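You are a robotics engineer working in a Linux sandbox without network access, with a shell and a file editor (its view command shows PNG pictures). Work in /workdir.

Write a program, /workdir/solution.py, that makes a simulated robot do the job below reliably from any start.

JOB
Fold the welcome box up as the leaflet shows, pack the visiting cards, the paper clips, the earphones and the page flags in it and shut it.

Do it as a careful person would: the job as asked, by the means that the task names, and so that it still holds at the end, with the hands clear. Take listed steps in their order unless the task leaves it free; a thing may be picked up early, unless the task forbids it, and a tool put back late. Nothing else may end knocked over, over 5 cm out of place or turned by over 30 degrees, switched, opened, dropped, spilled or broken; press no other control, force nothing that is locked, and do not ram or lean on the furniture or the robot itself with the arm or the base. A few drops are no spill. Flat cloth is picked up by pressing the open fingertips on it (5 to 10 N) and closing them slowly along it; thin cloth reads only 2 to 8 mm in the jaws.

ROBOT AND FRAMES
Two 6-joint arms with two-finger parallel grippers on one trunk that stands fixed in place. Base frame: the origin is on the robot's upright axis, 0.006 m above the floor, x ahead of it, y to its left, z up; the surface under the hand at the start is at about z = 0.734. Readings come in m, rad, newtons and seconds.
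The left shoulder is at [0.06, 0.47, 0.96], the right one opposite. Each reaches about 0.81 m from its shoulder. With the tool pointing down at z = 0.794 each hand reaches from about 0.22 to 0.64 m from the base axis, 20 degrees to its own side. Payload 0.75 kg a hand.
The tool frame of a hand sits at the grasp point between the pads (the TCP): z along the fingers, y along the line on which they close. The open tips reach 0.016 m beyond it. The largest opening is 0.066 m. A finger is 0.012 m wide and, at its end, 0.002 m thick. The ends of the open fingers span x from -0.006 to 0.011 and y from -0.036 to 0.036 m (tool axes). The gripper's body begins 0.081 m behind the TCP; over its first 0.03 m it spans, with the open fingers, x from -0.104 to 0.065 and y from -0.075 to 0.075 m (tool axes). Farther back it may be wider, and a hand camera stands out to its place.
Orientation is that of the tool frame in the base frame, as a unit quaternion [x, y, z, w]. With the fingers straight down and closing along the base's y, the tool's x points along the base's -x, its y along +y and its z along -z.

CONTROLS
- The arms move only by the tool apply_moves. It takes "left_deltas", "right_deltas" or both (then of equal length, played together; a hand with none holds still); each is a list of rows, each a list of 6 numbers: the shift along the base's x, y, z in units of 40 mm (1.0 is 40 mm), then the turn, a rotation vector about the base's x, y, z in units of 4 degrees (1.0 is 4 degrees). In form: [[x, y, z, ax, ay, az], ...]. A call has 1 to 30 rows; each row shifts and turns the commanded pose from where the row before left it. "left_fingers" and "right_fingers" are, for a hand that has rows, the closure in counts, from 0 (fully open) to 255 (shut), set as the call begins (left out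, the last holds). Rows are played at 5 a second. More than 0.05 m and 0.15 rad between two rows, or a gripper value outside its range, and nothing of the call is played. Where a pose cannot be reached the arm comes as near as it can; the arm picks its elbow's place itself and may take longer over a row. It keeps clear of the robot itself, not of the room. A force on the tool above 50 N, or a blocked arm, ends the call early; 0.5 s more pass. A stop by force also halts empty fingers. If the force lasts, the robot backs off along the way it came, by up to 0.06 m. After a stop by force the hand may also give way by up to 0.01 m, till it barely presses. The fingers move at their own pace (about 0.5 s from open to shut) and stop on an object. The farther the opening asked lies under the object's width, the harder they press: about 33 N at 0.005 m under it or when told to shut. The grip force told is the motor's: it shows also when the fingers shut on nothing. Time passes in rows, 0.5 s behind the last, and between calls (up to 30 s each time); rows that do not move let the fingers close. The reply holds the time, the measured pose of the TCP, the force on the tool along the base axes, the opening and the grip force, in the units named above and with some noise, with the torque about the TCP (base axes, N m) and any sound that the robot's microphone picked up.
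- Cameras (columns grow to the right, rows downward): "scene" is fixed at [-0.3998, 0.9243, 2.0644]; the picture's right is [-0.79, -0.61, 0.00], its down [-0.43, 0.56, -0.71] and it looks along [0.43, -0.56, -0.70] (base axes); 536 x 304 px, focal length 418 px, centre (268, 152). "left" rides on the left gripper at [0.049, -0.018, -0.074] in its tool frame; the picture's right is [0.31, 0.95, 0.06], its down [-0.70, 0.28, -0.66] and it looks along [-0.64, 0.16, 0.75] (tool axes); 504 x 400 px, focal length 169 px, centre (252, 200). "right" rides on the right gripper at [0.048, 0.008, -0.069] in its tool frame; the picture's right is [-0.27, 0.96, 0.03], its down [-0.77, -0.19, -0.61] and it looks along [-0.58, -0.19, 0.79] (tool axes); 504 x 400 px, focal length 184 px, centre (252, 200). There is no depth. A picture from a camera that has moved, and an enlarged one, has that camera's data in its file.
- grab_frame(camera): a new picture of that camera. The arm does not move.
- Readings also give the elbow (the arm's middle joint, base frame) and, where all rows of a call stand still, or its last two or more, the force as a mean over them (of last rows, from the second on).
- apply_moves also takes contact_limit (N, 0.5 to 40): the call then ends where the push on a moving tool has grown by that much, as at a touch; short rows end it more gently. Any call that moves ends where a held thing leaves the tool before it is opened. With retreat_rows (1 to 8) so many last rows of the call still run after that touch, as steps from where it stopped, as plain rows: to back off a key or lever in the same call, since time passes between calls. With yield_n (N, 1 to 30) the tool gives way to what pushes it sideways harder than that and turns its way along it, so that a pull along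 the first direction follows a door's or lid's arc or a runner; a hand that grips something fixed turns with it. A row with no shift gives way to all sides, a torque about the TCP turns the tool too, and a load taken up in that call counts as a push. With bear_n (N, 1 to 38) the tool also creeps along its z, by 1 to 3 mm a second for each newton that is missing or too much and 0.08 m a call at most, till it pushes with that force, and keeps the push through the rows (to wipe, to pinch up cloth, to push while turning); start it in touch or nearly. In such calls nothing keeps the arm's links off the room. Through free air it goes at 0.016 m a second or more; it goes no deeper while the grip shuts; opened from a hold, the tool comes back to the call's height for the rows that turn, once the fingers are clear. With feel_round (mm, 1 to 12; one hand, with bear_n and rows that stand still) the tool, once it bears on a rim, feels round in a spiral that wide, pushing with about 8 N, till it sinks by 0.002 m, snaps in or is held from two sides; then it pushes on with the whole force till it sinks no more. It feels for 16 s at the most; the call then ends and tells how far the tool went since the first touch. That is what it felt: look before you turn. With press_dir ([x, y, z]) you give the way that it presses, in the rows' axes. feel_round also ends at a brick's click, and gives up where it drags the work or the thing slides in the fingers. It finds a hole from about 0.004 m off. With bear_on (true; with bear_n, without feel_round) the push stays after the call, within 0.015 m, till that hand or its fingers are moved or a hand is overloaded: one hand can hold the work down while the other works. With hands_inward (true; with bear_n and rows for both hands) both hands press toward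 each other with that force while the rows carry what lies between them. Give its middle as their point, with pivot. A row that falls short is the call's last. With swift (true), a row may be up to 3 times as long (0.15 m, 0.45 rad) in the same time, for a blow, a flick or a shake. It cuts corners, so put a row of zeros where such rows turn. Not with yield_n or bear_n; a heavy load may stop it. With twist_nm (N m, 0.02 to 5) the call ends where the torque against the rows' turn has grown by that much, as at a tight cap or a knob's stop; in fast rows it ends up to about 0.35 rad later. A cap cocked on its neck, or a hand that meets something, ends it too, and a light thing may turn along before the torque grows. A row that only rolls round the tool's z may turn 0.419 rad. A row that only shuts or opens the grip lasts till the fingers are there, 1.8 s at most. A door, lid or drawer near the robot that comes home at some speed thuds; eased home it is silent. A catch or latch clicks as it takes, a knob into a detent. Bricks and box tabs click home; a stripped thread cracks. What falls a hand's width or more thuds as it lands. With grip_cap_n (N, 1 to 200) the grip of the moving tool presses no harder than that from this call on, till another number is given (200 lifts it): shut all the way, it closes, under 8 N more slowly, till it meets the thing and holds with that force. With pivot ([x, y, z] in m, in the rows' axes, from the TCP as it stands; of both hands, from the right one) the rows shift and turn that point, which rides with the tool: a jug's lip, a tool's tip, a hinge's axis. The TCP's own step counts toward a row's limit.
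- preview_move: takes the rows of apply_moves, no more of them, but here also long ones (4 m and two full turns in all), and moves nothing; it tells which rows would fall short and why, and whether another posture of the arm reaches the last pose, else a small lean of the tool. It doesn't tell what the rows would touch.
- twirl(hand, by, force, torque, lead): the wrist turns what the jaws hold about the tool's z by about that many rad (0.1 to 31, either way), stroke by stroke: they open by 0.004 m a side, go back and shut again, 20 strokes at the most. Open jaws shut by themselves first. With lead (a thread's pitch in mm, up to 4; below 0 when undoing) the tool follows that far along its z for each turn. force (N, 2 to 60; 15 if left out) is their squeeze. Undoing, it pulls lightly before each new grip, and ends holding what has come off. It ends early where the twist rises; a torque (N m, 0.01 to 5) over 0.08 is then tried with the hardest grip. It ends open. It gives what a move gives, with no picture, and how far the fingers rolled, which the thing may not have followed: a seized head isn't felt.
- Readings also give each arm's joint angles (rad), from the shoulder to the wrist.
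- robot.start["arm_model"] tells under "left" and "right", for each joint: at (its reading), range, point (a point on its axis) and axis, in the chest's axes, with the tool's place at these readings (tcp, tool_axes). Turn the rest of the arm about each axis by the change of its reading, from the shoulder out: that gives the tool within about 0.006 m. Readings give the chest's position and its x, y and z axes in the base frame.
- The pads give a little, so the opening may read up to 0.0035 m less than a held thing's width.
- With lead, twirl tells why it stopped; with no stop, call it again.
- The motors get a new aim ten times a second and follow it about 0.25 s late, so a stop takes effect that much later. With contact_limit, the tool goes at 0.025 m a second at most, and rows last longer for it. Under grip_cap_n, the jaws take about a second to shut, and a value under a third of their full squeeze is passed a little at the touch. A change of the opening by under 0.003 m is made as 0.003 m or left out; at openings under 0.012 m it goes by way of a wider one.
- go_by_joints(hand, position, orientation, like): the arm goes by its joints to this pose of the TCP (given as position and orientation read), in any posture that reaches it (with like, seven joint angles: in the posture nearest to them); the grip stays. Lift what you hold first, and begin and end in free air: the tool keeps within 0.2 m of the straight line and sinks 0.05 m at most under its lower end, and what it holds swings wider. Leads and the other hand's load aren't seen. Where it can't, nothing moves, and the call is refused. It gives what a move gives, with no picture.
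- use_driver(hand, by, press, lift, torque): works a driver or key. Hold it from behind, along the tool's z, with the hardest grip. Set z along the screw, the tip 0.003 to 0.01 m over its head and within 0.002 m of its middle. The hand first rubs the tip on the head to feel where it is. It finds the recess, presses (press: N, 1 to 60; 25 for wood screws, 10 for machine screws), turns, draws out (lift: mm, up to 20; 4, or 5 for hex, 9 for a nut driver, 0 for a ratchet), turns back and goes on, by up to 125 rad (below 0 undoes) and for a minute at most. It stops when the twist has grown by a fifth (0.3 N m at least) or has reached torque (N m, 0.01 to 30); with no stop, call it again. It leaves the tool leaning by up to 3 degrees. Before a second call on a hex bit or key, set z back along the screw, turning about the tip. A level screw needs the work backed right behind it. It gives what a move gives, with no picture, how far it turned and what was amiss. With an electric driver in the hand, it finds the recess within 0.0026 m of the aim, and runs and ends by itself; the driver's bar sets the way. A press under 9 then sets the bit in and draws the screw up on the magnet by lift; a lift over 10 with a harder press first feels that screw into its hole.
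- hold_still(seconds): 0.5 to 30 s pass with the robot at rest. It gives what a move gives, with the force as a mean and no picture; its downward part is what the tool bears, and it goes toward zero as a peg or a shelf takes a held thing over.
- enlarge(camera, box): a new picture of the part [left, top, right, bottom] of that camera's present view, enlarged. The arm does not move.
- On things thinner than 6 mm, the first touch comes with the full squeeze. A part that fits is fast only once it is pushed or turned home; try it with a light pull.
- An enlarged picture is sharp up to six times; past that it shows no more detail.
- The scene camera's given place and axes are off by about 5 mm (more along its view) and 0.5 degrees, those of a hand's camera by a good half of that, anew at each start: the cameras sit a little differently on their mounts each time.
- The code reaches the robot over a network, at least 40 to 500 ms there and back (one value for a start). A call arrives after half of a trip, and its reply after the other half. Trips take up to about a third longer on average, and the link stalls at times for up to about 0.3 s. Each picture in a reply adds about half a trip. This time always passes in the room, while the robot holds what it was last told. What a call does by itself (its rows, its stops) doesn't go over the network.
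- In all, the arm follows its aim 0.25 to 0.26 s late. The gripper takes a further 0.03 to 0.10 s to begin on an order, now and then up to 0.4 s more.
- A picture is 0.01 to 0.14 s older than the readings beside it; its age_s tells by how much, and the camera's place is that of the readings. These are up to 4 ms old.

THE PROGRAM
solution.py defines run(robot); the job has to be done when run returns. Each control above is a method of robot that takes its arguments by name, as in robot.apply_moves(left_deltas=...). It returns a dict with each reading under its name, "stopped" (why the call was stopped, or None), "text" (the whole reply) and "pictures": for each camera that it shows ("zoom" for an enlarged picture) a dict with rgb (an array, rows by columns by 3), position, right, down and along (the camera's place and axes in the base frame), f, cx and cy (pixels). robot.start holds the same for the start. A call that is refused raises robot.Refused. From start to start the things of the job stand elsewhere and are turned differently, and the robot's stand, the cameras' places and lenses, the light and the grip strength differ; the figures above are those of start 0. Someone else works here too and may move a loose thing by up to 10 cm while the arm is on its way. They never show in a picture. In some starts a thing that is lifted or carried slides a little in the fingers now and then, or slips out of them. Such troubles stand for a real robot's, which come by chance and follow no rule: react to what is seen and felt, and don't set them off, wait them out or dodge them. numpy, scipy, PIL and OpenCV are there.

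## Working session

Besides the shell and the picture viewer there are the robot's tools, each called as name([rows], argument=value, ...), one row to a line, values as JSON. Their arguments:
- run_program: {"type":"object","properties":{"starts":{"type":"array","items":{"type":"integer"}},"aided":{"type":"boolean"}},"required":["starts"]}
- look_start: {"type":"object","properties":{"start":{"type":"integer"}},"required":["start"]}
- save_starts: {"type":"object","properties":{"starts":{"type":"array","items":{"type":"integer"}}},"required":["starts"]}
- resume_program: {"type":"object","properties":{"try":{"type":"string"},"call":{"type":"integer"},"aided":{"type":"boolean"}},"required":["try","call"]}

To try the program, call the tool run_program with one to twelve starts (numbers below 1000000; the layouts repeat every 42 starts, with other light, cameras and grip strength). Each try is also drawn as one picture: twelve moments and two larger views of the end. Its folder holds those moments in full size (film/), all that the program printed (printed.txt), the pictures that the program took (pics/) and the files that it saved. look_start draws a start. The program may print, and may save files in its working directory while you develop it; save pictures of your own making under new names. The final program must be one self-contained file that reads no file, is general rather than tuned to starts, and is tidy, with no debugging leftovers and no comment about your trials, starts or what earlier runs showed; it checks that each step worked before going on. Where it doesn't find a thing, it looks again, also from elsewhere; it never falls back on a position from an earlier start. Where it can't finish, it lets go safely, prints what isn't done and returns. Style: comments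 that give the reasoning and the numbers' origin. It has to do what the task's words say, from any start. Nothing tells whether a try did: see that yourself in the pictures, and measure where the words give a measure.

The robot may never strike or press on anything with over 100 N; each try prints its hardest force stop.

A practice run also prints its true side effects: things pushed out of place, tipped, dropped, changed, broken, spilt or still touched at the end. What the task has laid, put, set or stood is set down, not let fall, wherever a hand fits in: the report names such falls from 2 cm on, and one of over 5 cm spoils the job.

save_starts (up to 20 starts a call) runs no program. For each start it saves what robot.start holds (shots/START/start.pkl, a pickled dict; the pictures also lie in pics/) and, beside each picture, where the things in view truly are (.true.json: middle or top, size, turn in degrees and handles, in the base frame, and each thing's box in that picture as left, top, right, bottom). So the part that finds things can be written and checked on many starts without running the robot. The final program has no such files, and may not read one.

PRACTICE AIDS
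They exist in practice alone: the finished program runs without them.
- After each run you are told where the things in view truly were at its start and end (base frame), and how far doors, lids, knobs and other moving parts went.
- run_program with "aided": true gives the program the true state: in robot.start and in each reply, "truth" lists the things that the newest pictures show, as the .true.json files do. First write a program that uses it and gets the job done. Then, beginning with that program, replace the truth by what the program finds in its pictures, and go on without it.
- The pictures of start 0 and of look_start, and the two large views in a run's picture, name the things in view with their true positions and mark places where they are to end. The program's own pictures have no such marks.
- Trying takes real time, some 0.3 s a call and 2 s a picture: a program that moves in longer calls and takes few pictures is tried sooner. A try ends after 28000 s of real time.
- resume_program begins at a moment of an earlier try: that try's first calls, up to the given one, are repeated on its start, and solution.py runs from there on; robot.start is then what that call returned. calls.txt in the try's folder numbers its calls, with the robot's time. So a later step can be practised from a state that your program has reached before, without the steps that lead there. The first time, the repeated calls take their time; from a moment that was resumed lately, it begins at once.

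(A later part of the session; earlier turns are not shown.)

```bash
cd /workdir && cat mk.sh && cat src/e_pack.py
```

```text
# usage: mk.sh start  |  mk.sh start run call [start run call ...]   builds solution.py from src + harness + dev/e1.py
python3 - "$@" <<'P'
import sys,pickle,glob
a=sys.argv[1:]
st=[(pickle.load(open('runs/%s_start%s/state.pkl'%(r,n),'rb'))[0][int(c)],int(c)) for n,r,c in zip(a[::3],a[1::3],a[2::3])]
open('solution.py','w').write(''.join(open(f).read() for f in sorted(glob.glob('src/*.py')))+'STATE=%r\n'%st+open('dev/harness.py').read()+open('dev/e1.py').read())
P
python3 dev/dry.py $(($1 % 42)) 2>&1 | tail -n 14 | cut -c1-200


# ======================================================================== packing

# The hand as boxes in tool axes, from the pictures: the fingers' middle, their rail and the two cameras.
BULK = np.array([[(-20, -20, -35), (23, 20, -25)], [(-18, -75, -98), (20, 75, -72)],
                 [(38, -30, -105), (72, 30, -65)], [(-112, -23, -135), (-36, 23, -95)]])
# The hand may lean about the line on which its jaws close: the pack stays level.
GRIPS = [tool(heading, lean) for heading in (0, 180) for lean in range(-24, 25, 6)]
EASY_REACH = 570.0      # up to this far from its shoulder, an arm has elbow to spare with the hand upright
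PADS, PAD_HEIGHT = (2.0, 0.0, 10.0), 12 * EZ      # the fingertips end 6 mm over the table
# The packs lie in one layer, in two rows. The jaws close across the rows, and at the height of the rim a
# finger is 20 mm thick: that sets how near the back and the front wall a pack's face can be put.
ROWS = ('visiting cards', 'page flags'), ('earphones', 'paper clips')
ROW_FACES = {1: 56.0, -1: -52.0}
# A pack's place: on the far (+1) or near `side` of the x where its row's packs meet, at the back (+1) or front `end`.
Slot = namedtuple('Slot', 'name seam side end')


def discomfort(arm, frame, axes, obstacles):
    """How badly a grip at `frame` suits an arm; from about 1 on, a joint is at its end or the hand touches something."""
    axes = frame.axes @ axes
    tcp = frame.to_base(PAD_HEIGHT) - axes @ PADS
    # The robot's platform ends at x = 185, 80 mm over the table. The leaflet slopes back from x = 570 or
    # farther, and no pack lies more than 50 mm behind its foot.
    x, y, z = frame.origin
    room = [(185, 80), *[(max(570, x - 50) + 0.73 * up, up) for up in (90, 120, 150)]]
    points = (np.vstack([obstacles, [(ahead, y + aside, z + up) for ahead, up in room for aside in range(-120, 121, 20)]]) - tcp) @ axes
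    gap = np.maximum(BULK[:, None, 0] - points, points - BULK[:, None, 1]).max(2).min()
    # 20 mm of room is ample, and of two grips that are otherwise alike the more upright one is better.
    return max(strain(arm.side, tcp + up * EZ, axes) for up in (0, 40)) + (max(20 - gap, 0) / 25) ** 3 + axes[2, 0] ** 2


def from_shoulder(pack):
    """The level way to a pack from the shoulder on its side."""
    place = pack.frame.origin[:2]
    return place - np.copysign(SHOULDER[:2], place)


class Packer:
    """Finds the four packs and moves them, out of the blank's way or into the box."""

    def __init__(self, rig, eyes):
        self.rig, self.eyes = rig, eyes
        self.views, self.guesses = [], {}           # the last survey's pictures, and where each pack may be
        self.slots, self.empty = [], []             # the packs' places in the box, and those still to be filled
        self.fetched, self.pushed = {}, set()       # the size of what was brought to a slot, and the slots pushed back

    def survey(self, names, across=350):
        """Looks over the table on both sides, and lists for each pack where it may be, the likeliest place first."""
        self.views = []
        for arm in self.rig.arms:
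            for ahead in (140, 40, -60):
                self.eyes.visit(arm, (180, -8 * (ahead > 0), 0.1 * (350 - across)), (ahead, across, 250))
                self.views.append(self.eyes.view(arm))
            self.eyes.park(arm)
        # From this height a camera shows the print well over 340 by 520 mm, whose middle is 110 mm ahead of it.
        middles = [Frame([view.place[0] + 110, across * view.arm.side, self.rig.frame.origin[2]]) for view in self.views]
        for name in names:
            seen = [find_pack([view], name, middle, (170, 260)) for view, middle in zip(self.views, middles)]
            self.guesses[name] = sorted([pack for pack in seen if pack.score > CONVINCING], key=lambda pack: -pack.score)

    def plan(self, pack, goals):
        """The least discomfort with which a pack gets to one of the goals (either way round), and the arm, grip and goal for it."""
        box = self.rig.frame.to_base(folded(self.eyes.angles, RIM_MARKS)[0, ::3])
        options = []
        for arm in self.rig.arms:
            for axes in GRIPS:
                taking = discomfort(arm, pack.frame, axes, box)
                options += [(taking + discomfort(arm, goal, axes, box), arm, axes, goal)
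                            for either in goals if taking < 4 for goal in (either, either.moved(0, 0, 180))]
        return min(options, key=lambda option: option[0], default=(99.0, None, None, None))

    def take(self, name, goals):
        """Picks a pack up; gives the arm, its grip and the goal that it has chosen."""
        sweeps = [350, 350, 120, 420, 250]      # if it is not where it was: how far out on both sides to look for it anew
        for _ in range(12):
            if not self.guesses[name]:
                if not sweeps:
                    break
                self.survey([name], sweeps.pop(0))
                continue
            guess, *others = self.guesses[name]
            self.guesses[name] = [pack for pack in others if norm(pack.frame.origin - guess.frame.origin) > 30]
            cost, arm, axes, goal = self.plan(guess, goals)
            if cost > 1 and norm(from_shoulder(guess)) > EASY_REACH + 25:
                self.draw_near(guess)
            elif cost < 4:
                self.make_way(arm)
                arm.swing(axes, PAD_HEIGHT - 150 * axes[:, 2], PADS, guess.frame, WIDE)
                pack = self.grasp(arm, guess, axes)
                if pack:
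                    self.guesses[name] = [pack]
                    return arm, axes, goal
                arm.nudge((160 - arm.where()[2]) * EZ)
        raise Trouble('the %s could not be picked up' % name)

    def make_way(self, arm):
        """Takes the other arm away from the middle of the table."""
        for other in self.rig.arms:
            if other is not arm and abs(other.tcp[1]) < 300:
                self.eyes.park(other)

    def draw_near(self, pack):
        """Hooks the fingertips behind a pack that lies too far out for a level grip, and rakes it toward the shoulder."""
        arm, (x, y) = max(self.rig.arms, key=lambda arm: arm.side * pack.frame.origin[1]), from_shoulder(pack)
        line = Frame(pack.frame.origin, np.degrees(np.arctan2(y, x)))
        # The tips go 10 mm below its top; that high up, the leaning fingers' edges are some 12 mm nearer.
        behind = np.array([abs(line.axes[:, 0] @ pack.frame.axes) @ pack.size / 2 + 12, 0, pack.size[2] - 10])
        drawn = behind - (np.hypot(x, y) - EASY_REACH) * EX
        # The least lean that reaches hooks best; with more than 42 degrees, the hand's camera would brush over the packs.
        axes = min((tool(180, -lean) for lean in range(24, 43, 3)),
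                   key=lambda axes: arm.strain(Aim(behind, axes, low_corner(axes)), line) + 2 * axes[2, 0] ** 2)
        self.guesses[pack.name], tip = [], low_corner(axes)
        self.make_way(arm)
        arm.swing(axes, behind - 140 * axes[:, 2], tip, line, opening=30)
        arm.go(axes, behind + 20 * EZ, tip=tip, frame=line, step=15)
        arm.settle()
        arm.go(axes, behind, drawn, drawn + 25 * EZ, tip=tip, frame=line, step=4)
        arm.nudge(80 * EZ)

    def grasp(self, arm, guess, axes):
        """Grips a pack by its sides; gives it as it was last seen if the jaws have stopped at its width."""
        def look(pack, height, within):
            arm.swing(axes, PAD_HEIGHT + 28 * EZ - height * axes[:, 2], PADS, pack.frame)
            seen = find_pack([self.eyes.view(arm)], pack.name, pack.frame, (20, 20))
            there = max(norm(seen.frame.origin - pack.frame.origin), abs(seen.frame.yaw - pack.frame.yaw)) < within
            return seen if there and seen.score > CONVINCING else None

        # It may be moved at any time, and a finger must not come down on it: so a last look follows from just
        # over it. There the fingers may hide it; then a look from higher up decides.
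        pack = look(guess, 60, 25)
        if not (pack and (look(pack, 5, 6) or look(pack, 60, 6))):
            return None
        # 28 mm up, the fingertips are 10 mm over the highest pack.
        arm.go(axes, PAD_HEIGHT + 28 * EZ, tip=PADS, frame=pack.frame, opening=pack.size[1] + 16)
        arm.settle(1.2)
        arm.nudge(-28 * EZ, step=5)
        if arm.lag()[2] > -6:       # else a finger stands on the pack
            arm.grip(6)     # a light carton may crack at twice that, and it weighs under 1 N
            if abs(arm.opening - pack.size[1]) < 6:
                return pack
        arm.release()
        return None

    def carry(self, arm, width, over, down, aim_anew):
        """Takes a gripped pack along the aims `over`, then `down`, and lets go; tells whether it stayed in the fingers."""
        def held():
            return arm.laden and arm.opening > width - 8

        start = arm.aim()
        # Far out, the arm gets as high as the lid only if the hand leans toward the robot on the way up.
        for lean in (0, 10, 20, 30):
            up = [start._replace(point=start.point + 40 * EZ),
                  Aim(np.append(start.point[:2], over[0].point[2]), turn(EY, -lean) @ start.axes, PADS)]
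            if arm.strain(up[1]) < arm.strain(start) + 0.3:
                break
        legs = [lambda: arm.follow(up, 10),
                lambda: arm.swing(over[0].axes, over[0].point, PADS),
                lambda: arm.follow(over, 15),
                aim_anew,
                lambda: arm.follow([over[-1], down[0]], 15),
                lambda: arm.settle(1.2),
                lambda: arm.follow(down, 4)]
        try:
            while legs and held():
                legs.pop(0)()
        except Trouble:
            if held():      # it must not be let go in the air, so it is put back
                path = [start, *up, *over]
                for aim in path[np.argmin([norm(aim.point - arm.where()) for aim in path])::-1]:
                    arm.swing(aim.axes, aim.point, PADS)
                raise
        arrived = held()
        arm.release(arm.opening + 4)        # any wider, and a finger would shove the wall or the next pack
        arm.nudge(25 * EZ, step=5)
        if len(legs) < 5:       # it has gone along `over`, so it leaves by the same way
            arm.follow(over[np.argmin([norm(aim.point - arm.where()) for aim in over])::-1], 20)
        arm.nudge(max(120 - arm.where()[2], 0) * EZ)
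        self.eyes.park(arm)
        return arrived

    def move(self, name, goals, way=None):
        """Brings a pack to one of some goals, unless it slips out of the fingers.

        `way` leads into the box: it gives the places of the pack's foot through free air, each with
        the hand's lean toward its own side, and then those on the way down.
        """
        arm, axes, goal = self.take(name, goals)
        pack, box = self.guesses[name][0], self.rig.frame
        spot, axes = box.from_base(goal.origin), box.tool_from_base(goal.axes @ axes)
        over, down = way(arm, pack) if way else ([(spot + 42 * EZ, 0)], [spot + 42 * EZ, spot - 2 * EZ])
        over = [Aim(foot + PAD_HEIGHT, turn(EX, -lean * arm.side * box.hand) @ axes, PADS) for foot, lean in over]
        down = [Aim(foot + PAD_HEIGHT, axes, PADS) for foot in down]
        # The box may have been shifted while the pack was fetched.
        if self.carry(arm, pack.size[1], over, down, lambda: way and self.eyes.glance(arm)):
            self.guesses[name] = [pack._replace(frame=goal)]

    def clear(self, zones):
        """Sets aside every pack that lies in one of these convex zones of the table."""
        def gap(frame, size):
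            corners = frame.to_base([(x, y, 0) * size / 2 for x in (-1, 0, 1) for y in (-1, 0, 1)])
            return -max(cv2.pointPolygonTest(zone, corner[:2], True) for zone in zones for corner in corners)

        for _ in range(8):
            self.survey(PACKS)
            in_the_way = [found[0] for found in self.guesses.values() if found and gap(found[0].frame, found[0].size) < 25]
            if not in_the_way:
                return
            pack = in_the_way[0]
            side, masks = np.sign(pack.frame.origin[1]), [view.table() for view in self.views]
            # Bare table under the pack and under the open fingers beside it.
            patch = np.array([(x, y, 0) for x, y in product(np.linspace(-0.5, 0.5, 15), repeat=2)]) * (pack.size + [30, 40, 0])
            spots = []
            for x, y, yaw in product(range(340, 621, 20), range(290, 431, 20), (0, 90)):        # the arm's easy reach
                spot = Frame([x, side * y, pack.frame.origin[2]], yaw)
                bare = np.max([sample(mask, view.pixels(spot.to_base(patch))[None]) for view, mask in zip(self.views, masks)], axis=0)
                # Bare table counts most, then 40 mm of room to the zones, and a short way least.
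                cost = 20 * (1 - bare.mean()) + max(40 - gap(spot, pack.size), 0) / 8 + norm(spot.origin - pack.frame.origin) / 1000
                spots.append((cost, spot))
            spots.sort(key=lambda spot: spot[0])
            self.move(pack.name, [spot for cost, spot in spots[:8] if cost < spots[0][0] + 0.3])

    def place_in(self, slot, size):
        """The middle of a pack's foot in its slot, in the box's frame."""
        return np.array([slot.seam + slot.side * (size[0] / 2 + 1), ROW_FACES[slot.end] - slot.end * size[1] / 2, CARD])

    def goal_in(self, slot, size):
        """The frame of a pack in its slot."""
        return Frame(self.rig.frame.to_base(self.place_in(slot, size)), self.rig.frame.yaw)

    def arrange(self):
        """Gives each pack its slot, the back row first, in the arrangement that suits the arms best."""
        self.survey(PACKS)
        for name in PACKS:
            for across in until(lambda: self.guesses[name], (420, 250, 120), 'the %s are not to be seen' % name):
                self.survey([name], across)
        packs, options = {name: found[0] for name, found in self.guesses.items()}, []
        for rows, *sides in product((ROWS, ROWS[::-1]), (1, -1), (1, -1)):
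            slots = []
            for (long, short), side, end in zip(rows, sides, (1, -1)):
                seam = side * (packs[short].size[0] - packs[long].size[0]) / 2
                slots += [Slot(long, seam, side, end), Slot(short, seam, -side, end)]
            cost = sum(self.plan(packs[slot.name], [self.goal_in(slot, packs[slot.name].size)])[0] for slot in slots)
            options.append((cost, slots))
        return min(options)[1]

    def put_in(self, slot):
        """Fetches a pack and lowers it into its slot."""
        def way(arm, pack):
            x, y, floor = self.place_in(slot, pack.size)
            wide = x + 5 * slot.side        # it comes down clear of its neighbour
            # The way ends 2 mm too low, so that the pack is sure to stand before it is let go.
            if slot.end > 0:
                down = [(wide, y - 15, 62), (wide, y - 5, 10), (x, y, floor + 3), (x, y, floor - 2)]
            else:
                # The finger's sloping back slides down the front wall.
                down = [(wide, y - 7, 62), (wide, y - 6, 24), (wide, y - 2, 12), (x, y, floor + 3), (x, y, floor - 2)]
            over = [((wide, down[0][1] - 20, 100), 5)]
            if arm.side == self.rig.frame.hand:
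                # The back hand comes over the lid; so high up, it reaches far enough only with a lean.
                top = folded(self.eyes.angles, RIM_MARKS)[0, :, 2].max() + 30
                over = [((wide, 260, top), 0), ((wide, 60, top), 22), ((wide, -15, top - 40), 20), ((wide, min(down[0][1], 0), 110), 6)]
            self.fetched[slot] = pack.size
            return over, down

        self.pushed.discard(slot)
        self.move(slot.name, [self.goal_in(slot, PACKS[slot.name])], way)

    def push_back(self, arm, slot):
        """Pushes a pack of the back row 13 mm on, squarely with both fingertips, so that a finger fits between the rows."""
        size, axes = self.fetched[slot], tool(270, 0, -20)
        x, face, _ = self.place_in(slot, size) - size[1] / 2 * EY
        arm.swing(axes, (x, face - 15, 100), FOREMOST, opening=size[0] - 25)
        arm.go(axes, (x, face - 12, 12), tip=FOREMOST, step=15)
        arm.settle()
        arm.go(axes, (x, face + 13, 12), tip=FOREMOST, step=3)
        arm.go(axes, (x, face - 5, 15), (x, face - 15, 100), tip=FOREMOST, step=15)
        self.pushed.add(slot)

    def take_stock(self, views):
        """Notes the slots whose packs are not seen in the box, in their place or elsewhere; tells whether all are in."""
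        floor = Frame(self.rig.frame.to_base(CARD * EZ), self.rig.frame.yaw)
        # In the box's shadow the print shows less well, but there is also less to mistake for it.
        self.empty = [slot for slot in self.slots if slot not in self.fetched
                      or all(find_pack([view], slot.name, floor, (65, 60)).score < 0.85 * CONVINCING for view in views)]
        return not self.empty
```

```bash
cd /workdir && diff -r src_old85 src; cat dev/t28.py; cat dev/e1.py; wc -l src/*.py
```

```text
diff -r src_old85/a_motion.py src/a_motion.py
169,170c169,171
<     # For elbow, wrist and the two rolls: the angle from which it gets awkward, and how much farther it can go.
<     excess = np.array([(1.0 - q[2]) / 0.5, (0.7 - q[4]) / 0.4, (abs(q[3]) - 2.0) / 0.9, (abs(q[5]) - 2.5) / 0.4]).clip(0)
---
>     # For shoulder, elbow, wrist and the two rolls: the angle from which it gets awkward, and how much farther it can go.
>     excess = np.array([(q[1] - 1.13) / 0.1, (1.0 - q[2]) / 0.5, (0.7 - q[4]) / 0.4,
>                        (abs(q[3]) - 2.0) / 0.9, (abs(q[5]) - 2.5) / 0.4]).clip(0)
diff -r src_old85/d_fold.py src/d_fold.py
151,153c151,156
<         sweep(arm, leaf, axes, tip, [(4, edge - 5, 3 * wedge, 0), (15, edge - 5, 5 * wedge, 3),
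<                                      (30, edge - 7, 4 * wedge, 4), (45, radius, 1, 4)], 4)
<         ahead = sweep(arm, leaf, axes, tip, [(angle, radius, 0, 3) for angle in [*np.arange(60, over - 5, 15), over]])
---
>         sweep(arm, leaf, axes, tip, [(4, edge - 5, 3 * wedge, 0), (15, edge - 5, 5 * wedge, 3), (30, edge - 7, 4 * wedge, 4)], 4)
>         # Up to about 50 degrees the edge may cling to the pad, and an arm that trails far behind its aim bears down on it.
>         for angle in (45, 60):
>             if not arm.insist([sweep(arm, leaf, axes, tip, [(angle, radius, 0, 4)], 4)], 18, within=5):
>                 raise Trouble('a panel has jammed against the finger')
>         ahead = sweep(arm, leaf, axes, tip, [(angle, radius, 0, 3) for angle in [*np.arange(75, over - 5, 15), over]])
diff -r src_old85/e_pack.py src/e_pack.py
9a10
> EASY_REACH = 570.0      # up to this far from its shoulder, an arm has elbow to spare with the hand upright
30c31,37
<     return strain(arm.side, tcp + 40 * EZ, axes) + (max(20 - gap, 0) / 25) ** 3 + axes[2, 0] ** 2
---
>     return max(strain(arm.side, tcp + up * EZ, axes) for up in (0, 40)) + (max(20 - gap, 0) / 25) ** 3 + axes[2, 0] ** 2
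> 
> 
> def from_shoulder(pack):
>     """The level way to a pack from the shoulder on its side."""
>     place = pack.frame.origin[:2]
>     return place - np.copysign(SHOULDER[:2], place)
79,89c86,95
<             if cost > 4:
<                 continue
<             for other in self.rig.arms:
<                 if other is not arm and abs(other.tcp[1]) < 300:
<                     self.eyes.park(other)
<             arm.swing(axes, PAD_HEIGHT - 150 * axes[:, 2], PADS, guess.frame, WIDE)
<             pack = self.grasp(arm, guess, axes)
<             if pack:
<                 self.guesses[name] = [pack]
<                 return arm, axes, goal
<             arm.nudge((160 - arm.where()[2]) * EZ)
---
>             if cost > 1 and norm(from_shoulder(guess)) > EASY_REACH + 25:
>                 self.draw_near(guess)
>             elif cost < 4:
>                 self.make_way(arm)
>                 arm.swing(axes, PAD_HEIGHT - 150 * axes[:, 2], PADS, guess.frame, WIDE)
>                 pack = self.grasp(arm, guess, axes)
>                 if pack:
>                     self.guesses[name] = [pack]
>                     return arm, axes, goal
>                 arm.nudge((160 - arm.where()[2]) * EZ)
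90a97,120
> 
>     def make_way(self, arm):
>         """Takes the other arm away from the middle of the table."""
>         for other in self.rig.arms:
>             if other is not arm and abs(other.tcp[1]) < 300:
>                 self.eyes.park(other)
> 
>     def draw_near(self, pack):
>         """Hooks the fingertips behind a pack that lies too far out for a level grip, and rakes it toward the shoulder."""
>         arm, (x, y) = max(self.rig.arms, key=lambda arm: arm.side * pack.frame.origin[1]), from_shoulder(pack)
>         line = Frame(pack.frame.origin, np.degrees(np.arctan2(y, x)))
>         # The tips go 10 mm below its top; that high up, the leaning fingers' edges are some 12 mm nearer.
>         behind = np.array([abs(line.axes[:, 0] @ pack.frame.axes) @ pack.size / 2 + 12, 0, pack.size[2] - 10])
>         drawn = behind - (np.hypot(x, y) - EASY_REACH) * EX
>         # The least lean that reaches hooks best; with more than 42 degrees, the hand's camera would brush over the packs.
>         axes = min((tool(180, -lean) for lean in range(24, 43, 3)),
>                    key=lambda axes: arm.strain(Aim(behind, axes, low_corner(axes)), line) + 2 * axes[2, 0] ** 2)
>         self.guesses[pack.name], tip = [], low_corner(axes)
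>         self.make_way(arm)
>         arm.swing(axes, behind - 140 * axes[:, 2], tip, line, opening=30)
>         arm.go(axes, behind + 20 * EZ, tip=tip, frame=line, step=15)
>         arm.settle()
>         arm.go(axes, behind, drawn, drawn + 25 * EZ, tip=tip, frame=line, step=4)
>         arm.nudge(80 * EZ)
exec(open('dev/env.py').read())
L=pickle.load(open('dev/layouts.pkl','rb'))
S=pickle.load(open('runs/085_start24/state.pkl','rb'))[0]
job=thaw(S[min(k for k in S if k>620)]); P=job.packer
def costs(name,x,y,yaw,z,hand):
    job.rig.frame=Frame([406,0,z],0,hand)
    p=Pack(name,Frame([x,y,z],yaw),np.array(PACKS[name]),1)
    other=[r for r in ROWS if name in r][0]; other=other[1-other.index(name)]
    c=[P.plan(p,[P.goal_in(Slot(name,side*(PACKS[other][0]-PACKS[name][0])/2,side,end),p.size)])[0] for side in (1,-1) for end in (1,-1)]
    return p,np.array(c)
def rake(p):
    arm=job.rig.arms[int(p.frame.origin[1]<0)];x,y=from_shoulder(p);line=Frame(p.frame.origin,np.degrees(np.arctan2(y,x)))
    b=np.array([abs(line.axes[:,0]@p.frame.axes)@p.size/2+12,0,p.size[2]-10])
    o=[(arm.strain(Aim(b,tool(180,-l),low_corner(tool(180,-l))),line),l) for l in range(24,43,3)]
    return '%.1f@%d'%min(o,key=lambda t:t[0]+2*sin(t[1])**2)
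np.set_printoptions(precision=2)
for n,th in L.items():
    b=th['welcome box']; z=1000*b['centre'][2]-1.5; hand=1 if cos(b['yaw'])>0 else -1
    for name in PACKS:
        if name in th:
            t=th[name]; p,c=costs(name,*1000*np.array(t['centre'][:2]),t['yaw']+90*(name=='page flags'),z,hand)
            if c.max()>0.7 or norm(from_shoulder(p))>595: print(n,name[-5:],p.frame.origin.round(),round(norm(from_shoulder(p))),c,rake(p) if norm(from_shoulder(p))>595 else '')
for side,ang in ((1,-33),(1,-28),(1,-10),(-1,9),(-1,28)):
    x,y=60+570*cos(ang),470*side+570*sin(ang)
    print(side,ang,round(x),round(y),np.array([costs('earphones',x,y,yaw,731,1)[1].max() for yaw in range(0,180,20)]))
def experiment(job):
    if job.home: Job.look = Job.make_room = lambda self: 0
    job.do()
   474 src/a_motion.py
   367 src/b_vision.py
   134 src/c_eyes.py
   743 src/d_fold.py
   287 src/e_pack.py
     4 src/f_main.py
  2009 total
```

```bash
cd /workdir && python3 dev/t28.py 2>&1 | tail -50; cat src/a_motion.py
```

```text
1 flags [ 612. -426.  750.] 554 [1.51 0.52 0.63 0.51] 
1 clips [443. 285. 750.] 425 [0.12 0.98 0.06 0.2 ] 
2 flags [601. 379. 738.] 549 [0.82 0.49 0.57 0.48] 
3 hones [338. 235. 746.] 364 [0.49 1.93 0.47 0.56] 
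4 flags [ 619. -403.  742.] 563 [1.08 0.86 0.96 0.9 ] 
4 hones [419. 292. 742.] 401 [0.24 0.78 0.22 0.31] 
6 flags [604. 328. 742.] 562 [0.54 0.69 0.65 0.85] 
6 clips [ 669. -398.  742.] 613 [0.92 0.69 0.76 0.76] 0.1@24
9 hones [ 499. -384.  748.] 447 [1.14 0.06 0.15 0.  ] 
9 clips [576. 308. 748.] 541 [0.34 1.2  0.26 0.43] 
10 hones [607. 329. 744.] 565 [0.52 1.2  0.51 0.58] 
10 clips [ 653. -375.  744.] 601 [1.15 0.98 1.01 1.01] 0.0@24
11 cards [ 626. -353.  744.] 578 [1.16 1.01 1.01 1.01] 
11 hones [604. 266. 744.] 581 [0.72 1.31 0.71 0.78] 
12 hones [589. 261. 742.] 569 [0.41 0.83 0.4  0.47] 
13 flags [681. 374. 736.] 628 [0.64 0.76 0.83 0.95] 0.1@27
15 flags [ 525. -511.  734.] 467 [1.46 0.15 0.08 0.  ] 
15 hones [463. 251. 734.] 459 [0.38 2.43 0.29 0.52] 
16 flags [610. 256. 748.] 590 [0.48 0.64 0.65 0.79] 
16 clips [ 580. -365.  748.] 530 [1.5  0.4  0.54 0.38] 
17 flags [ 648. -395.  734.] 593 [1.46 0.97 1.14 1.04] 
17 hones [605. 213. 734.] 603 [0.54 0.61 0.56 0.56] 0.1@24
18 flags [605. 203. 734.] 607 [0.82 0.96 0.88 1.12] 0.0@24
18 clips [ 638. -398.  734.] 582 [1.71 0.84 0.85 0.85] 
19 hones [ 484. -493.  744.] 425 [0.77 0.04 0.11 0.  ] 
19 clips [615. 197. 744.] 619 [0.86 1.42 0.86 0.89] 0.1@27
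21 clips [ 646. -402.  740.] 590 [1.49 0.94 0.98 0.94] 
22 flags [605. 355. 744.] 557 [0.61 1.22 0.57 0.61] 
22 hones [ 712. -364.  744.] 661 [99. 99. 99. 99.] 0.2@39
23 flags [ 597. -361.  746.] 548 [1.62 0.59 0.64 0.51] 
24 hones [649. 151. 730.] 670 [99. 99. 99. 99.] 1.1@42
26 flags [572. 243. 746.] 560 [1.4  0.46 0.39 0.27] 
26 hones [ 522. -404.  746.] 467 [0.04 0.73 0.   0.11] 
28 cards [314. 262. 730.] 328 [1.16 1.18 1.16 1.16] 
28 hones [564. 257. 730.] 547 [0.17 1.03 0.15 0.24] 
30 cards [628. 216. 746.] 622 [1.23 1.31 1.23 1.23] 0.1@30
31 hones [466. 250. 738.] 462 [0.41 1.61 0.32 0.46] 
1 -33 538 160 [0.95 2.52 1.26 0.82 2.26 1.27 1.52 1.96 1.66]
1 -28 563 202 [0.77 1.01 1.61 1.38 1.11 0.82 1.93 0.83 0.78]
1 -10 621 371 [0.89 0.82 1.24 1.05 1.3  1.25 1.05 1.27 0.98]
-1 9 623 -381 [0.94 1.01 1.3  1.3  1.33 1.39 1.3  1.27 0.86]
-1 28 563 -202 [0.47 0.64 0.61 0.46 0.73 1.17 0.52 0.45 0.43]
"""Folds the welcome box, packs the four things in it and shuts it.

The hands' cameras find the flat blank, which then serves as the target for calibrating both arms.
Packs that are in the way are set aside, and the blank is slid to where both hands reach all of it.
The creases are made in the leaflet's order, one hand holding the box while the other folds. Card
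springs back, so each crease is bent well past its place, held, and then measured in a picture.
The back wall is laid down once more while the lid's wings and flap are creased against the table.
The packs go in side by side, and the lid is kept shut by its flap, tucked behind the front wall.
"""
import re
from collections import defaultdict, namedtuple
from contextlib import suppress
from itertools import product

import cv2
import numpy as np
from scipy import ndimage, optimize
from scipy.spatial.transform import Rotation

# ======================================================================== geometry
# Lengths are in mm, angles in degrees and forces in N; only joint angles are in rad.

EX, EY, EZ = np.eye(3)
ZERO = np.zeros(3)
norm = np.linalg.norm


class Trouble(Exception):
    """A step has not worked."""


def until(done, attempts, trouble):
    """Yields the attempts one by one for as long as done() is false."""
    for attempt in attempts:
        if done():
            return
        yield attempt
    if not done():
        raise Trouble(trouble)


def unit(vector):
    return np.asarray(vector, float) / norm(vector)


def sin(degrees):
    return np.sin(np.radians(degrees))


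def cos(degrees):
    return np.cos(np.radians(degrees))


def spin(vector):
    """The matrix of a rotation vector (rad)."""
    return cv2.Rodrigues(np.asarray(vector, float))[0]


def spin_of(matrix):
    """The rotation vector (rad) of a matrix."""
    return Rotation.from_matrix(matrix).as_rotvec()


def turn(axis, degrees):
    return spin(unit(axis) * np.radians(degrees))


def tool(heading, lean_x=0.0, lean_y=0.0):
    """Tool axes: fingers down, tool x toward `heading`, then the hand leaned toward +y and +x."""
    return turn(EY, lean_x) @ turn(EX, -lean_y) @ turn(EZ, heading) @ np.diag([1.0, -1.0, -1.0])


def camera_pose(picture):
    """A camera's place and axes, as they are read."""
    axes = np.transpose([picture[name] for name in ('right', 'down', 'along')])
    return 1000 * np.array(picture['position']), spin(spin_of(axes))


class Frame:
    """A level frame. With `hand` = -1 it is a mirror image, so one set of moves serves both ways round."""

    def __init__(self, origin=ZERO, yaw=0.0, hand=1):
        self.origin, self.yaw, self.hand = np.array(origin, float), yaw, hand
        self.mirror = np.diag([1.0, hand, 1.0])
        self.axes = turn(EZ, yaw) @ self.mirror

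    def to_base(self, points):
        return self.origin + np.asarray(points, float) @ self.axes.T

    def from_base(self, points):
        return (points - self.origin) @ self.axes

    def tool_to_base(self, axes):
        return self.axes @ axes @ self.mirror

    def tool_from_base(self, axes):
        return self.axes.T @ axes @ self.mirror

    def moved(self, x, y, yaw=0.0):
        return Frame(self.to_base([x, y, 0.0]), self.yaw + self.hand * yaw, self.hand)


# ======================================================================== the arms

# Link lengths and joint ranges as in robot.start["arm_model"]; the two arms are mirror images.
SHOULDER = np.array([60.0, -470.0, 960.0])
UPPER_ARM, FOREARM, HAND = np.array([60.0, 0.0, 300.0]), 300.0, 199.7
SHOULDER_END = 1.22
# Each joint acts as a spring (N m / rad) with dry friction. SAG is how far the arm's weight pulls a
# joint from its command (rad / N m), FRICTION how far the command must lead before the joint moves
# (rad, plus a part that grows with the load). All are the slopes of reading against command.
STIFFNESS = np.array([80.0, 265.0, 227.0, 78.0, 37.0, 10.4])
SAG = np.array([0.0, 2.25, 2.7, 24.0, 10.0, 0.0]) / 1000
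FRICTION = np.array([5.2, 3.0, 4.0, 2.1, 1.8, 4.9]) / 1000
LOAD_FRICTION = np.array([0.0, 1.2, 1.2, 0.0, 0.0, 0.0]) / 1000
WIDE = 66.0                   # the largest opening
TIPS = (2.0, 0.0, 16.0)       # the middle between the fingertips, in tool axes
FOREMOST = (-4.0, 0.0, 16.0)  # the same between their corners on the side away from the camera


class Posture:
    """Forward kinematics of one arm (side +1 is the left), with the torques of its own weight."""

    def __init__(self, side, q):
        waist = spin(EZ * q[0])
        upper = waist @ spin(EY * q[1])
        fore = upper @ spin(EY * (q[2] - np.pi / 2))
        rolled = fore @ spin(EX * q[3])
        bent = rolled @ spin(EY * q[4])
        elbow = SHOULDER + upper @ UPPER_ARM
        wrist = elbow + FOREARM * fore[:, 0]
        tcp = wrist + HAND * bent[:, 0]
        mirror = np.diag([1.0, -side, 1.0])
        self.tcp = mirror @ tcp
        self.axes = mirror @ bent @ spin(EX * q[5]) @ spin(EY * np.pi / 2) @ mirror
        self.joint_axes = -side * np.array([EZ, waist[:, 1], waist[:, 1], fore[:, 0], rolled[:, 1], bent[:, 0]]) @ mirror
        self.joint_points = np.array([SHOULDER, SHOULDER, elbow, wrist, wrist, wrist]) @ mirror
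        # Upper arm, forearm and hand as point masses (kg); each loads the joints before it.
        masses = (((SHOULDER + elbow) / 2, 0.8, 2), (elbow + 0.45 * (wrist - elbow), 1.1, 3),
                  (wrist + 0.42 * (tcp - wrist), 0.8, 6))
        self.weight = sum(-9.81 * kg * self.levers(mirror @ at)[:, 2] * (np.arange(6) < joints) for at, kg, joints in masses)

    def levers(self, point):
        """How `point` moves for a turn of each joint (m / rad), and so each joint's torque per N there."""
        return np.cross(self.joint_axes, point - self.joint_points) / 1000


def joint_angles(side, tcp, axes):
    """Inverse kinematics with the elbow up and the wrist bent down; None if out of reach."""
    mirror = np.diag([1.0, -side, 1.0])
    axes = mirror @ axes @ mirror
    wrist = mirror @ tcp - HAND * axes[:, 2] - SHOULDER
    a, b, d = norm(UPPER_ARM), FOREARM, norm(wrist)
    if not abs(a - b) < d < a + b:
        return None
    waist, rise = np.arctan2(wrist[1], wrist[0]), np.arcsin(wrist[2] / d)
    shoulder = np.arctan2(UPPER_ARM[2], UPPER_ARM[0]) - rise - np.arccos((a * a + d * d - b * b) / (2 * a * d))
    slope = rise - np.arccos((b * b + d * d - a * a) / (2 * b * d))
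    m = (spin(EZ * waist) @ spin(-EY * slope)).T @ axes @ spin(-EY * np.pi / 2)
    return np.array([waist, shoulder, np.pi / 2 - slope - shoulder,
                     np.arctan2(m[1, 0], -m[2, 0]), np.arccos(min(m[0, 0], 1.0)), np.arctan2(m[0, 1], m[0, 2])])


def strain(side, tcp, axes):
    """How awkward a pose is: 0 if easy; from 1 on, the elbow or the wrist is nearly straight or a joint at its end."""
    q = joint_angles(side, tcp, axes)
    if q is None:
        return 99.0
    # For shoulder, elbow, wrist and the two rolls: the angle from which it gets awkward, and how much farther it can go.
    excess = np.array([(q[1] - 1.13) / 0.1, (1.0 - q[2]) / 0.5, (0.7 - q[4]) / 0.4,
                       (abs(q[3]) - 2.0) / 0.9, (abs(q[5]) - 2.5) / 0.4]).clip(0)
    return (excess ** 2 + excess ** 6).sum() / 2


# A place on a path, in the box's frame: the tool point `tip` is to be at `point` and to press with `force`.
Aim = namedtuple('Aim', 'point axes tip force', defaults=(TIPS, ZERO))


class Arm:
    """One arm: where it truly is, and which commands take it to an aim with a given force.

    The joints are too soft to be told a pose and believed. Every command is therefore the wanted
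    joint angles plus the stretch that weight, friction and the wanted force will take from them.
    """

    def __init__(self, rig, name, side):
        self.rig, self.name, self.side = rig, name, side
        # Errors of the readings, found by calibrate(): joint zeros (rad), the joints' unread give
        # under load (rad / N m), the shoulder's place (mm), and the camera's seat (mm, rad).
        self.zero, self.give, self.shift, self.seat = np.zeros(6), np.zeros(6), np.zeros(3), np.zeros(6)
        self.read(rig.robot.start)
        (tcp, axes), camera = self.reading, camera_pose(rig.robot.start['pictures'][name])
        self.mount = (camera[0] - tcp) @ axes, axes.T @ camera[1]
        self.sent = self.resting_command()[0], tool(180)     # it starts with a command to point straight down
        # `way` is the direction in which each joint last went, and `laden` whether the fingers hold something.
        self.tip, self.way, self.laden = np.array(TIPS), np.zeros(6), False
        self.aim_here()

    def read(self, reply):
        """Takes over the pose, the joint angles and the opening from a reply."""
        self.reading = (1000 * np.array(reply[self.name + '_position']),
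                        Rotation.from_quat(reply[self.name + '_orientation']).as_matrix())
        self.opening = 1000 * reply[self.name + '_opening']
        # The pose is read more finely than the joints, so the joints are taken from it where they agree.
        # The third of the seven angles is always zero.
        coarse, fine = np.delete(reply[self.name + '_joint angles'], 2), joint_angles(self.side, *self.reading)
        self.q = fine if fine is not None and abs(fine - coarse).max() < 0.1 else coarse

    def true_pose(self, q=None):
        """Where the tool truly is at these readings of the joints, or at the present ones."""
        q = self.q if q is None else q
        posture = Posture(self.side, q + self.zero + self.give * Posture(self.side, q).weight)
        return posture.tcp + self.shift, posture.axes

    def resting_command(self):
        """The command under which the arm stays where it is, as at the start and after a stop."""
        posture = Posture(self.side, self.q - SAG * Posture(self.side, self.q).weight)
        return posture.tcp, posture.axes

    def aim_here(self):
        """Makes the pose that the arm has got to its aim, with no force."""
        (self.tcp, self.axes), self.force, self.q_aim = self.true_pose(), ZERO, self.q

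    def where(self):
        """The true place, in the box's frame, of the tool point that was last aimed with."""
        tcp, axes = self.true_pose()
        return self.rig.frame.from_base(tcp + axes @ self.tip)

    def lag(self):
        """The way from the tip to its aim."""
        return self.aim().point - self.where()

    def aim(self):
        """The present aim, in the box's frame."""
        frame = self.rig.frame
        return Aim(frame.from_base(self.tcp + self.axes @ self.tip), frame.tool_from_base(self.axes),
                   frame.mirror @ self.tip, self.force @ frame.axes)

    def command(self, way=1.0):
        """The pose to send so that the arm comes to its aim; `way` scales the lead against friction."""
        posture = Posture(self.side, self.q_aim)
        friction = (FRICTION + LOAD_FRICTION * abs(posture.weight)) * self.way * way
        push = posture.levers(posture.tcp + posture.axes @ self.tip) @ self.force / STIFFNESS
        unloaded = self.q_aim - SAG * posture.weight + friction
        # Far out, the push is eased so that the shoulder's command stays within its range.
        stretched = Posture(self.side, unloaded + push * np.clip((SHOULDER_END - unloaded[1]) / max(push[1], 1e-9), 0, 1))
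        return stretched.tcp, stretched.axes

    def follow(self, aims, step=30.0, opening=None, **options):
        """Goes straight from aim to aim, `step` mm a row at most; the fingers go to `opening` at once."""
        self.rig.follow({self: aims}, step, {} if opening is None else {self: opening}, **options)

    def leg(self, aim, step, frame):
        """The straight way to an aim: how many rows it needs, and a function that aims at a part of it."""
        self.tip = frame.mirror @ aim.tip
        point, axes, force = self.tcp + self.axes @ self.tip, self.axes, self.force
        shift, change = frame.to_base(aim.point) - point, frame.axes @ aim.force - force
        swing = spin_of(frame.tool_to_base(aim.axes) @ axes.T)
        # 0.1 rad and 3 N a row leave room under the robot's limits for the added stretch.
        rows = int(np.ceil(max(norm(shift) / step, norm(swing) / 0.1, norm(change) / 3.0, 1)))
        return rows, lambda part: self.set_aim(point + part * shift, spin(part * swing) @ axes, force + part * change)

    def solve(self, tcp, axes):
        """The true joint angles for a true pose. If there are none, the move that was being planned is given up."""
        q = joint_angles(self.side, tcp - self.shift, axes)
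        if q is None:
            self.aim_here()
            raise Trouble('the %s arm cannot reach that far' % self.name)
        return q

    def strain(self, aim, frame=None):
        frame = frame or self.rig.frame
        axes = frame.tool_to_base(aim.axes)
        return strain(self.side, frame.to_base(aim.point) - axes @ frame.mirror @ aim.tip, axes)

    def set_aim(self, point, axes, force):
        """Aims the tip at a point of the base frame; `q_aim` is what the joints will read there."""
        tcp = point - axes @ self.tip
        q = self.solve(tcp, axes)
        q = q - self.zero - self.give * Posture(self.side, q).weight
        # The lead against friction changes sides once a joint has gone back by an encoder step (1.5 mrad).
        self.way = np.clip(self.way + (q - self.q_aim) / 0.0008, -1, 1)
        self.tcp, self.axes, self.force, self.q_aim = tcp, axes, force, q

    def go(self, axes, *points, tip=TIPS, force=ZERO, **options):
        """Follows aims that differ only in their points."""
        self.follow([Aim(point, axes, tip, force) for point in points], **options)

    def swing(self, axes, point, tip=TIPS, frame=None, opening=None):
        """Goes through free air with all joints turning evenly, so that the wrist turns the way that it can."""
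        frame = frame or self.rig.frame
        axes, tip = frame.tool_to_base(axes), frame.mirror @ tip
        start, goal = self.solve(self.tcp, self.axes), self.solve(frame.to_base(point) - axes @ tip, axes)
        # The goal is given three times, so that the arm has caught up with it when the call ends.
        postures = [Posture(self.side, start + part * (goal - start)) for part in (0.25, 0.5, 0.75, 1, 1, 1)]
        aims = [Aim(posture.tcp + posture.axes @ tip, posture.axes, tip) for posture in postures]
        self.follow(aims, 45, opening, frame=Frame(self.shift))

    def nudge(self, *shifts, force=None, **options):
        """Goes through shifts that count from the present aim."""
        aim = self.aim()
        force = aim.force if force is None else force
        self.follow([aim._replace(point=aim.point + shift, force=force) for shift in shifts], **options)

    def settle(self, within=2.0):
        """In free air: shakes the friction out of the joints and trims away the error that is left.

        The robot's own commanded pose cannot be read, and it creeps by a mm or so in every long move.
        """
        for _ in range(4):
            self.way = np.where(self.way < 0, -1.0, 1.0)
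            self.rig.play({self: [self.command(way) for way in (-0.9, -0.9, 1.0, 1.0)]})
            wanted = Posture(self.side, self.q_aim)
            miss, twist = self.reading[0] - wanted.tcp, spin_of(self.reading[1] @ wanted.axes.T)
            # About 1 mm of a miss is the grain of encoders and motors, so small misses are trimmed by half only.
            gain = 0.5 if norm(miss) < 4 else 0.9
            self.sent = self.sent[0] + gain * miss, spin(0.5 * twist) @ self.sent[1]
            if norm(miss) < within:
                break

    def touch(self, direction=-EZ, reach=8.0):
        """From about 6 mm before a surface, goes on until the tip stays behind its aim; tells whether it did.

        The force readings are too rough for this, but in free air the tip follows within about 1 mm.
        """
        direction = unit(direction)
        self.nudge(9 * direction, step=2.0)
        for _ in range(int(reach / 2)):
            if self.lag() @ direction > 2.0:
                return True
            self.nudge(2 * direction, step=1.0)
        return False

    def press(self, force):
        """Presses with this force from where the tip is. No joint moves, so friction opposes the change of force."""
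        point, change = self.rig.frame.to_base(self.where()), self.rig.frame.axes @ force - self.force
        self.set_aim(point, self.axes, self.force)
        self.way = np.clip(Posture(self.side, self.q).levers(point) @ change / (STIFFNESS * FRICTION), -1, 1)
        self.nudge(ZERO, force=np.array(force, float))

    def grip(self, newtons):
        """Shuts the fingers with this force at most. A light grip shuts slowly, so it waits until they stand."""
        for _ in range(8):
            before = self.opening
            self.nudge(*[ZERO] * 4, opening=0, grip_cap_n=newtons)
            if before - self.opening < 0.5:
                break
        self.laden = True

    def release(self, opening=WIDE):
        """Opens the fingers. They begin late, so the limit on their force is lifted only afterwards."""
        self.laden = False
        self.nudge(ZERO, ZERO, ZERO, force=ZERO, opening=opening)
        self.nudge(ZERO, grip_cap_n=200)

    def give_way(self, direction, limit=12.0):
        """Lets the aim follow the tip along a direction, by `limit` at most, so that the force there is the one asked."""
        gone = 0.0
        for _ in range(7):
            lead = -self.lag() @ direction
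            gone += lead
            if abs(lead) < 0.7 or abs(gone) > limit:        # 0.7 mm is an encoder step at the tip
                break
            self.nudge(lead * direction)

    def push_back(self, push):
        """The holding arm is as soft as the pushing one: it has to answer the push, or the box wanders.

        It answers with 10 N at most, a third of its pressure, so that its own fingers don't slide over the card.
        """
        self.force = np.append(-push * 10 / max(norm(push), 12.5), self.force[2])

    def insist(self, directions, most, within=1.5):
        """Raises the force along these directions, to `most` at most, until the tip is at its aim."""
        free = np.array([unit(d) for d in directions])
        for _ in range(6):
            aim = self.aim()
            miss = free @ self.lag()
            if norm(miss) < within:
                return True
            # The missing force is the miss times the arm's stiffness at the tip.
            levers = Posture(self.side, self.q_aim).levers(self.tcp + self.axes @ self.tip) @ self.rig.frame.axes
            more = free @ np.linalg.inv(levers.T @ (levers / STIFFNESS[:, None])) @ free.T @ miss / 1000
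            # Less than 1 N more is lost in friction; more than 3 N at once may overshoot.
            old = free @ aim.force
            new = old + more * np.clip(norm(more), 1.0, 3.0) / norm(more)
            if norm(new) > most:
                if norm(old) > most - 0.1:
                    break
                new *= most / norm(new)
            self.nudge(ZERO, force=aim.force + free.T @ (new - old))
        return False


def blend(start, goal, part):
    """The pose, as place and axes, that lies this part of the way from one pose to another."""
    return start[0] + part * (goal[0] - start[0]), spin(part * spin_of(goal[1] @ start[1].T)) @ start[1]


def in_rows(starts, goals):
    """The way of some arms from one pose each to another, cut into rows: a row may be 50 mm and 0.15 rad long."""
    count = int(1 + max(max(norm(to[0] - at[0]) / 48, norm(spin_of(to[1] @ at[1].T)) / 0.145) for at, to in zip(starts, goals)))
    return [[blend(at, to, (row + 1) / count) for at, to in zip(starts, goals)] for row in range(count)]


class Rig:
    """The robot: both arms, the frame that they work in, and the arm that holds the box down."""

    def __init__(self, robot):
        self.robot, self.frame, self.holder, self.sounds = robot, Frame(), None, []
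        self.arms = Arm(self, 'left', 1), Arm(self, 'right', -1)

    def take(self, reply):
        """Notes the readings and the sounds of a reply."""
        for arm in self.arms:
            arm.read(reply)
        for line in reply['text'].splitlines():
            if line.startswith('heard:'):
                self.sounds += line[6:].replace(',', ' ').split()

    def wait(self, seconds):
        self.take(self.robot.hold_still(seconds=seconds))

    def follow(self, paths, step=30.0, openings=None, frame=None, **options):
        """Takes some arms through equally many aims each, together, `step` mm a row at most."""
        rows = {arm: [] for arm in [*paths, self.holder] if arm}
        for aims in zip(*paths.values()):
            legs = [arm.leg(aim, step, frame or self.frame) for arm, aim in zip(paths, aims)]
            count = max(length for length, _ in legs)
            for part in np.arange(1, count + 1) / count:
                for _, aim_at in legs:
                    aim_at(part)
                if self.holder and self.holder not in paths:
                    self.holder.push_back(next(iter(paths)).force[:2])
                for arm in rows:
                    rows[arm].append(arm.command())
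        self.play(rows, openings, **options)

    def play(self, rows, openings=None, **options):
        """Sends a list of commanded poses for each of some arms, 30 rows a call, in units of 40 mm and 4 degrees.

        Rows count from the last command, so `Arm.sent` has to follow that also when a call ends early.
        """
        fingers = {arm.name + '_fingers': int(round(255 * (1 - np.clip(width / WIDE, 0, 1))))
                   for arm, width in (openings or {}).items()}
        path, restarts = [[arm.sent for arm in rows]], 0
        for poses in zip(*rows.values()):
            path += in_rows(path[-1], poses)
        while len(path) > 1:
            deltas = {arm.name + '_deltas': [np.append((to[0] - at[0]) / 40, np.degrees(spin_of(to[1] @ at[1].T)) / 4).tolist()
                                             for at, to in zip(own, own[1:])] for arm, own in zip(rows, zip(*path[:31]))}
            try:
                reply = self.robot.apply_moves(**deltas, **fingers, **options)
            except self.robot.Refused as refusal:
                raise Trouble(refusal) from refusal
            self.take(reply)
            stop, short = reply['stopped'], re.search(r'(\w+) hand out of reach.*?row (\d+).*short by ([\d.]+) m.*', reply['text'])
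            row = int(re.search(r'row (\d+)|$', stop)[1] or 1) if stop else int(short[2]) if short else min(len(path) - 1, 30)
            for arm, before, pose in zip(rows, path[row - 1], path[row]):
                arm.sent = arm.resting_command() if stop else pose
                if short and short[1] == arm.name and not stop:       # the call has ended with this row only partly gone
                    arm.sent = blend(pose, before, min(1000 * float(short[3]) / (norm(pose[0] - before[0]) + 1e-9), 1))
            # Card that springs from between the fingers also counts as a lost load: then the path just goes on.
            lost = bool(stop) and 'left the tool' in stop
            if lost and restarts < 4 and not any(arm.laden for arm in rows):
                here = [arm.sent for arm in rows]
                path, restarts = [here, *in_rows(here, path[row]), *path[row + 1:]], restarts + 1
            elif stop or short:
                for arm in rows:
                    arm.aim_here()
                    arm.laden &= not lost
                raise Trouble(stop or short[0])
            else:
                path = path[row:]
```

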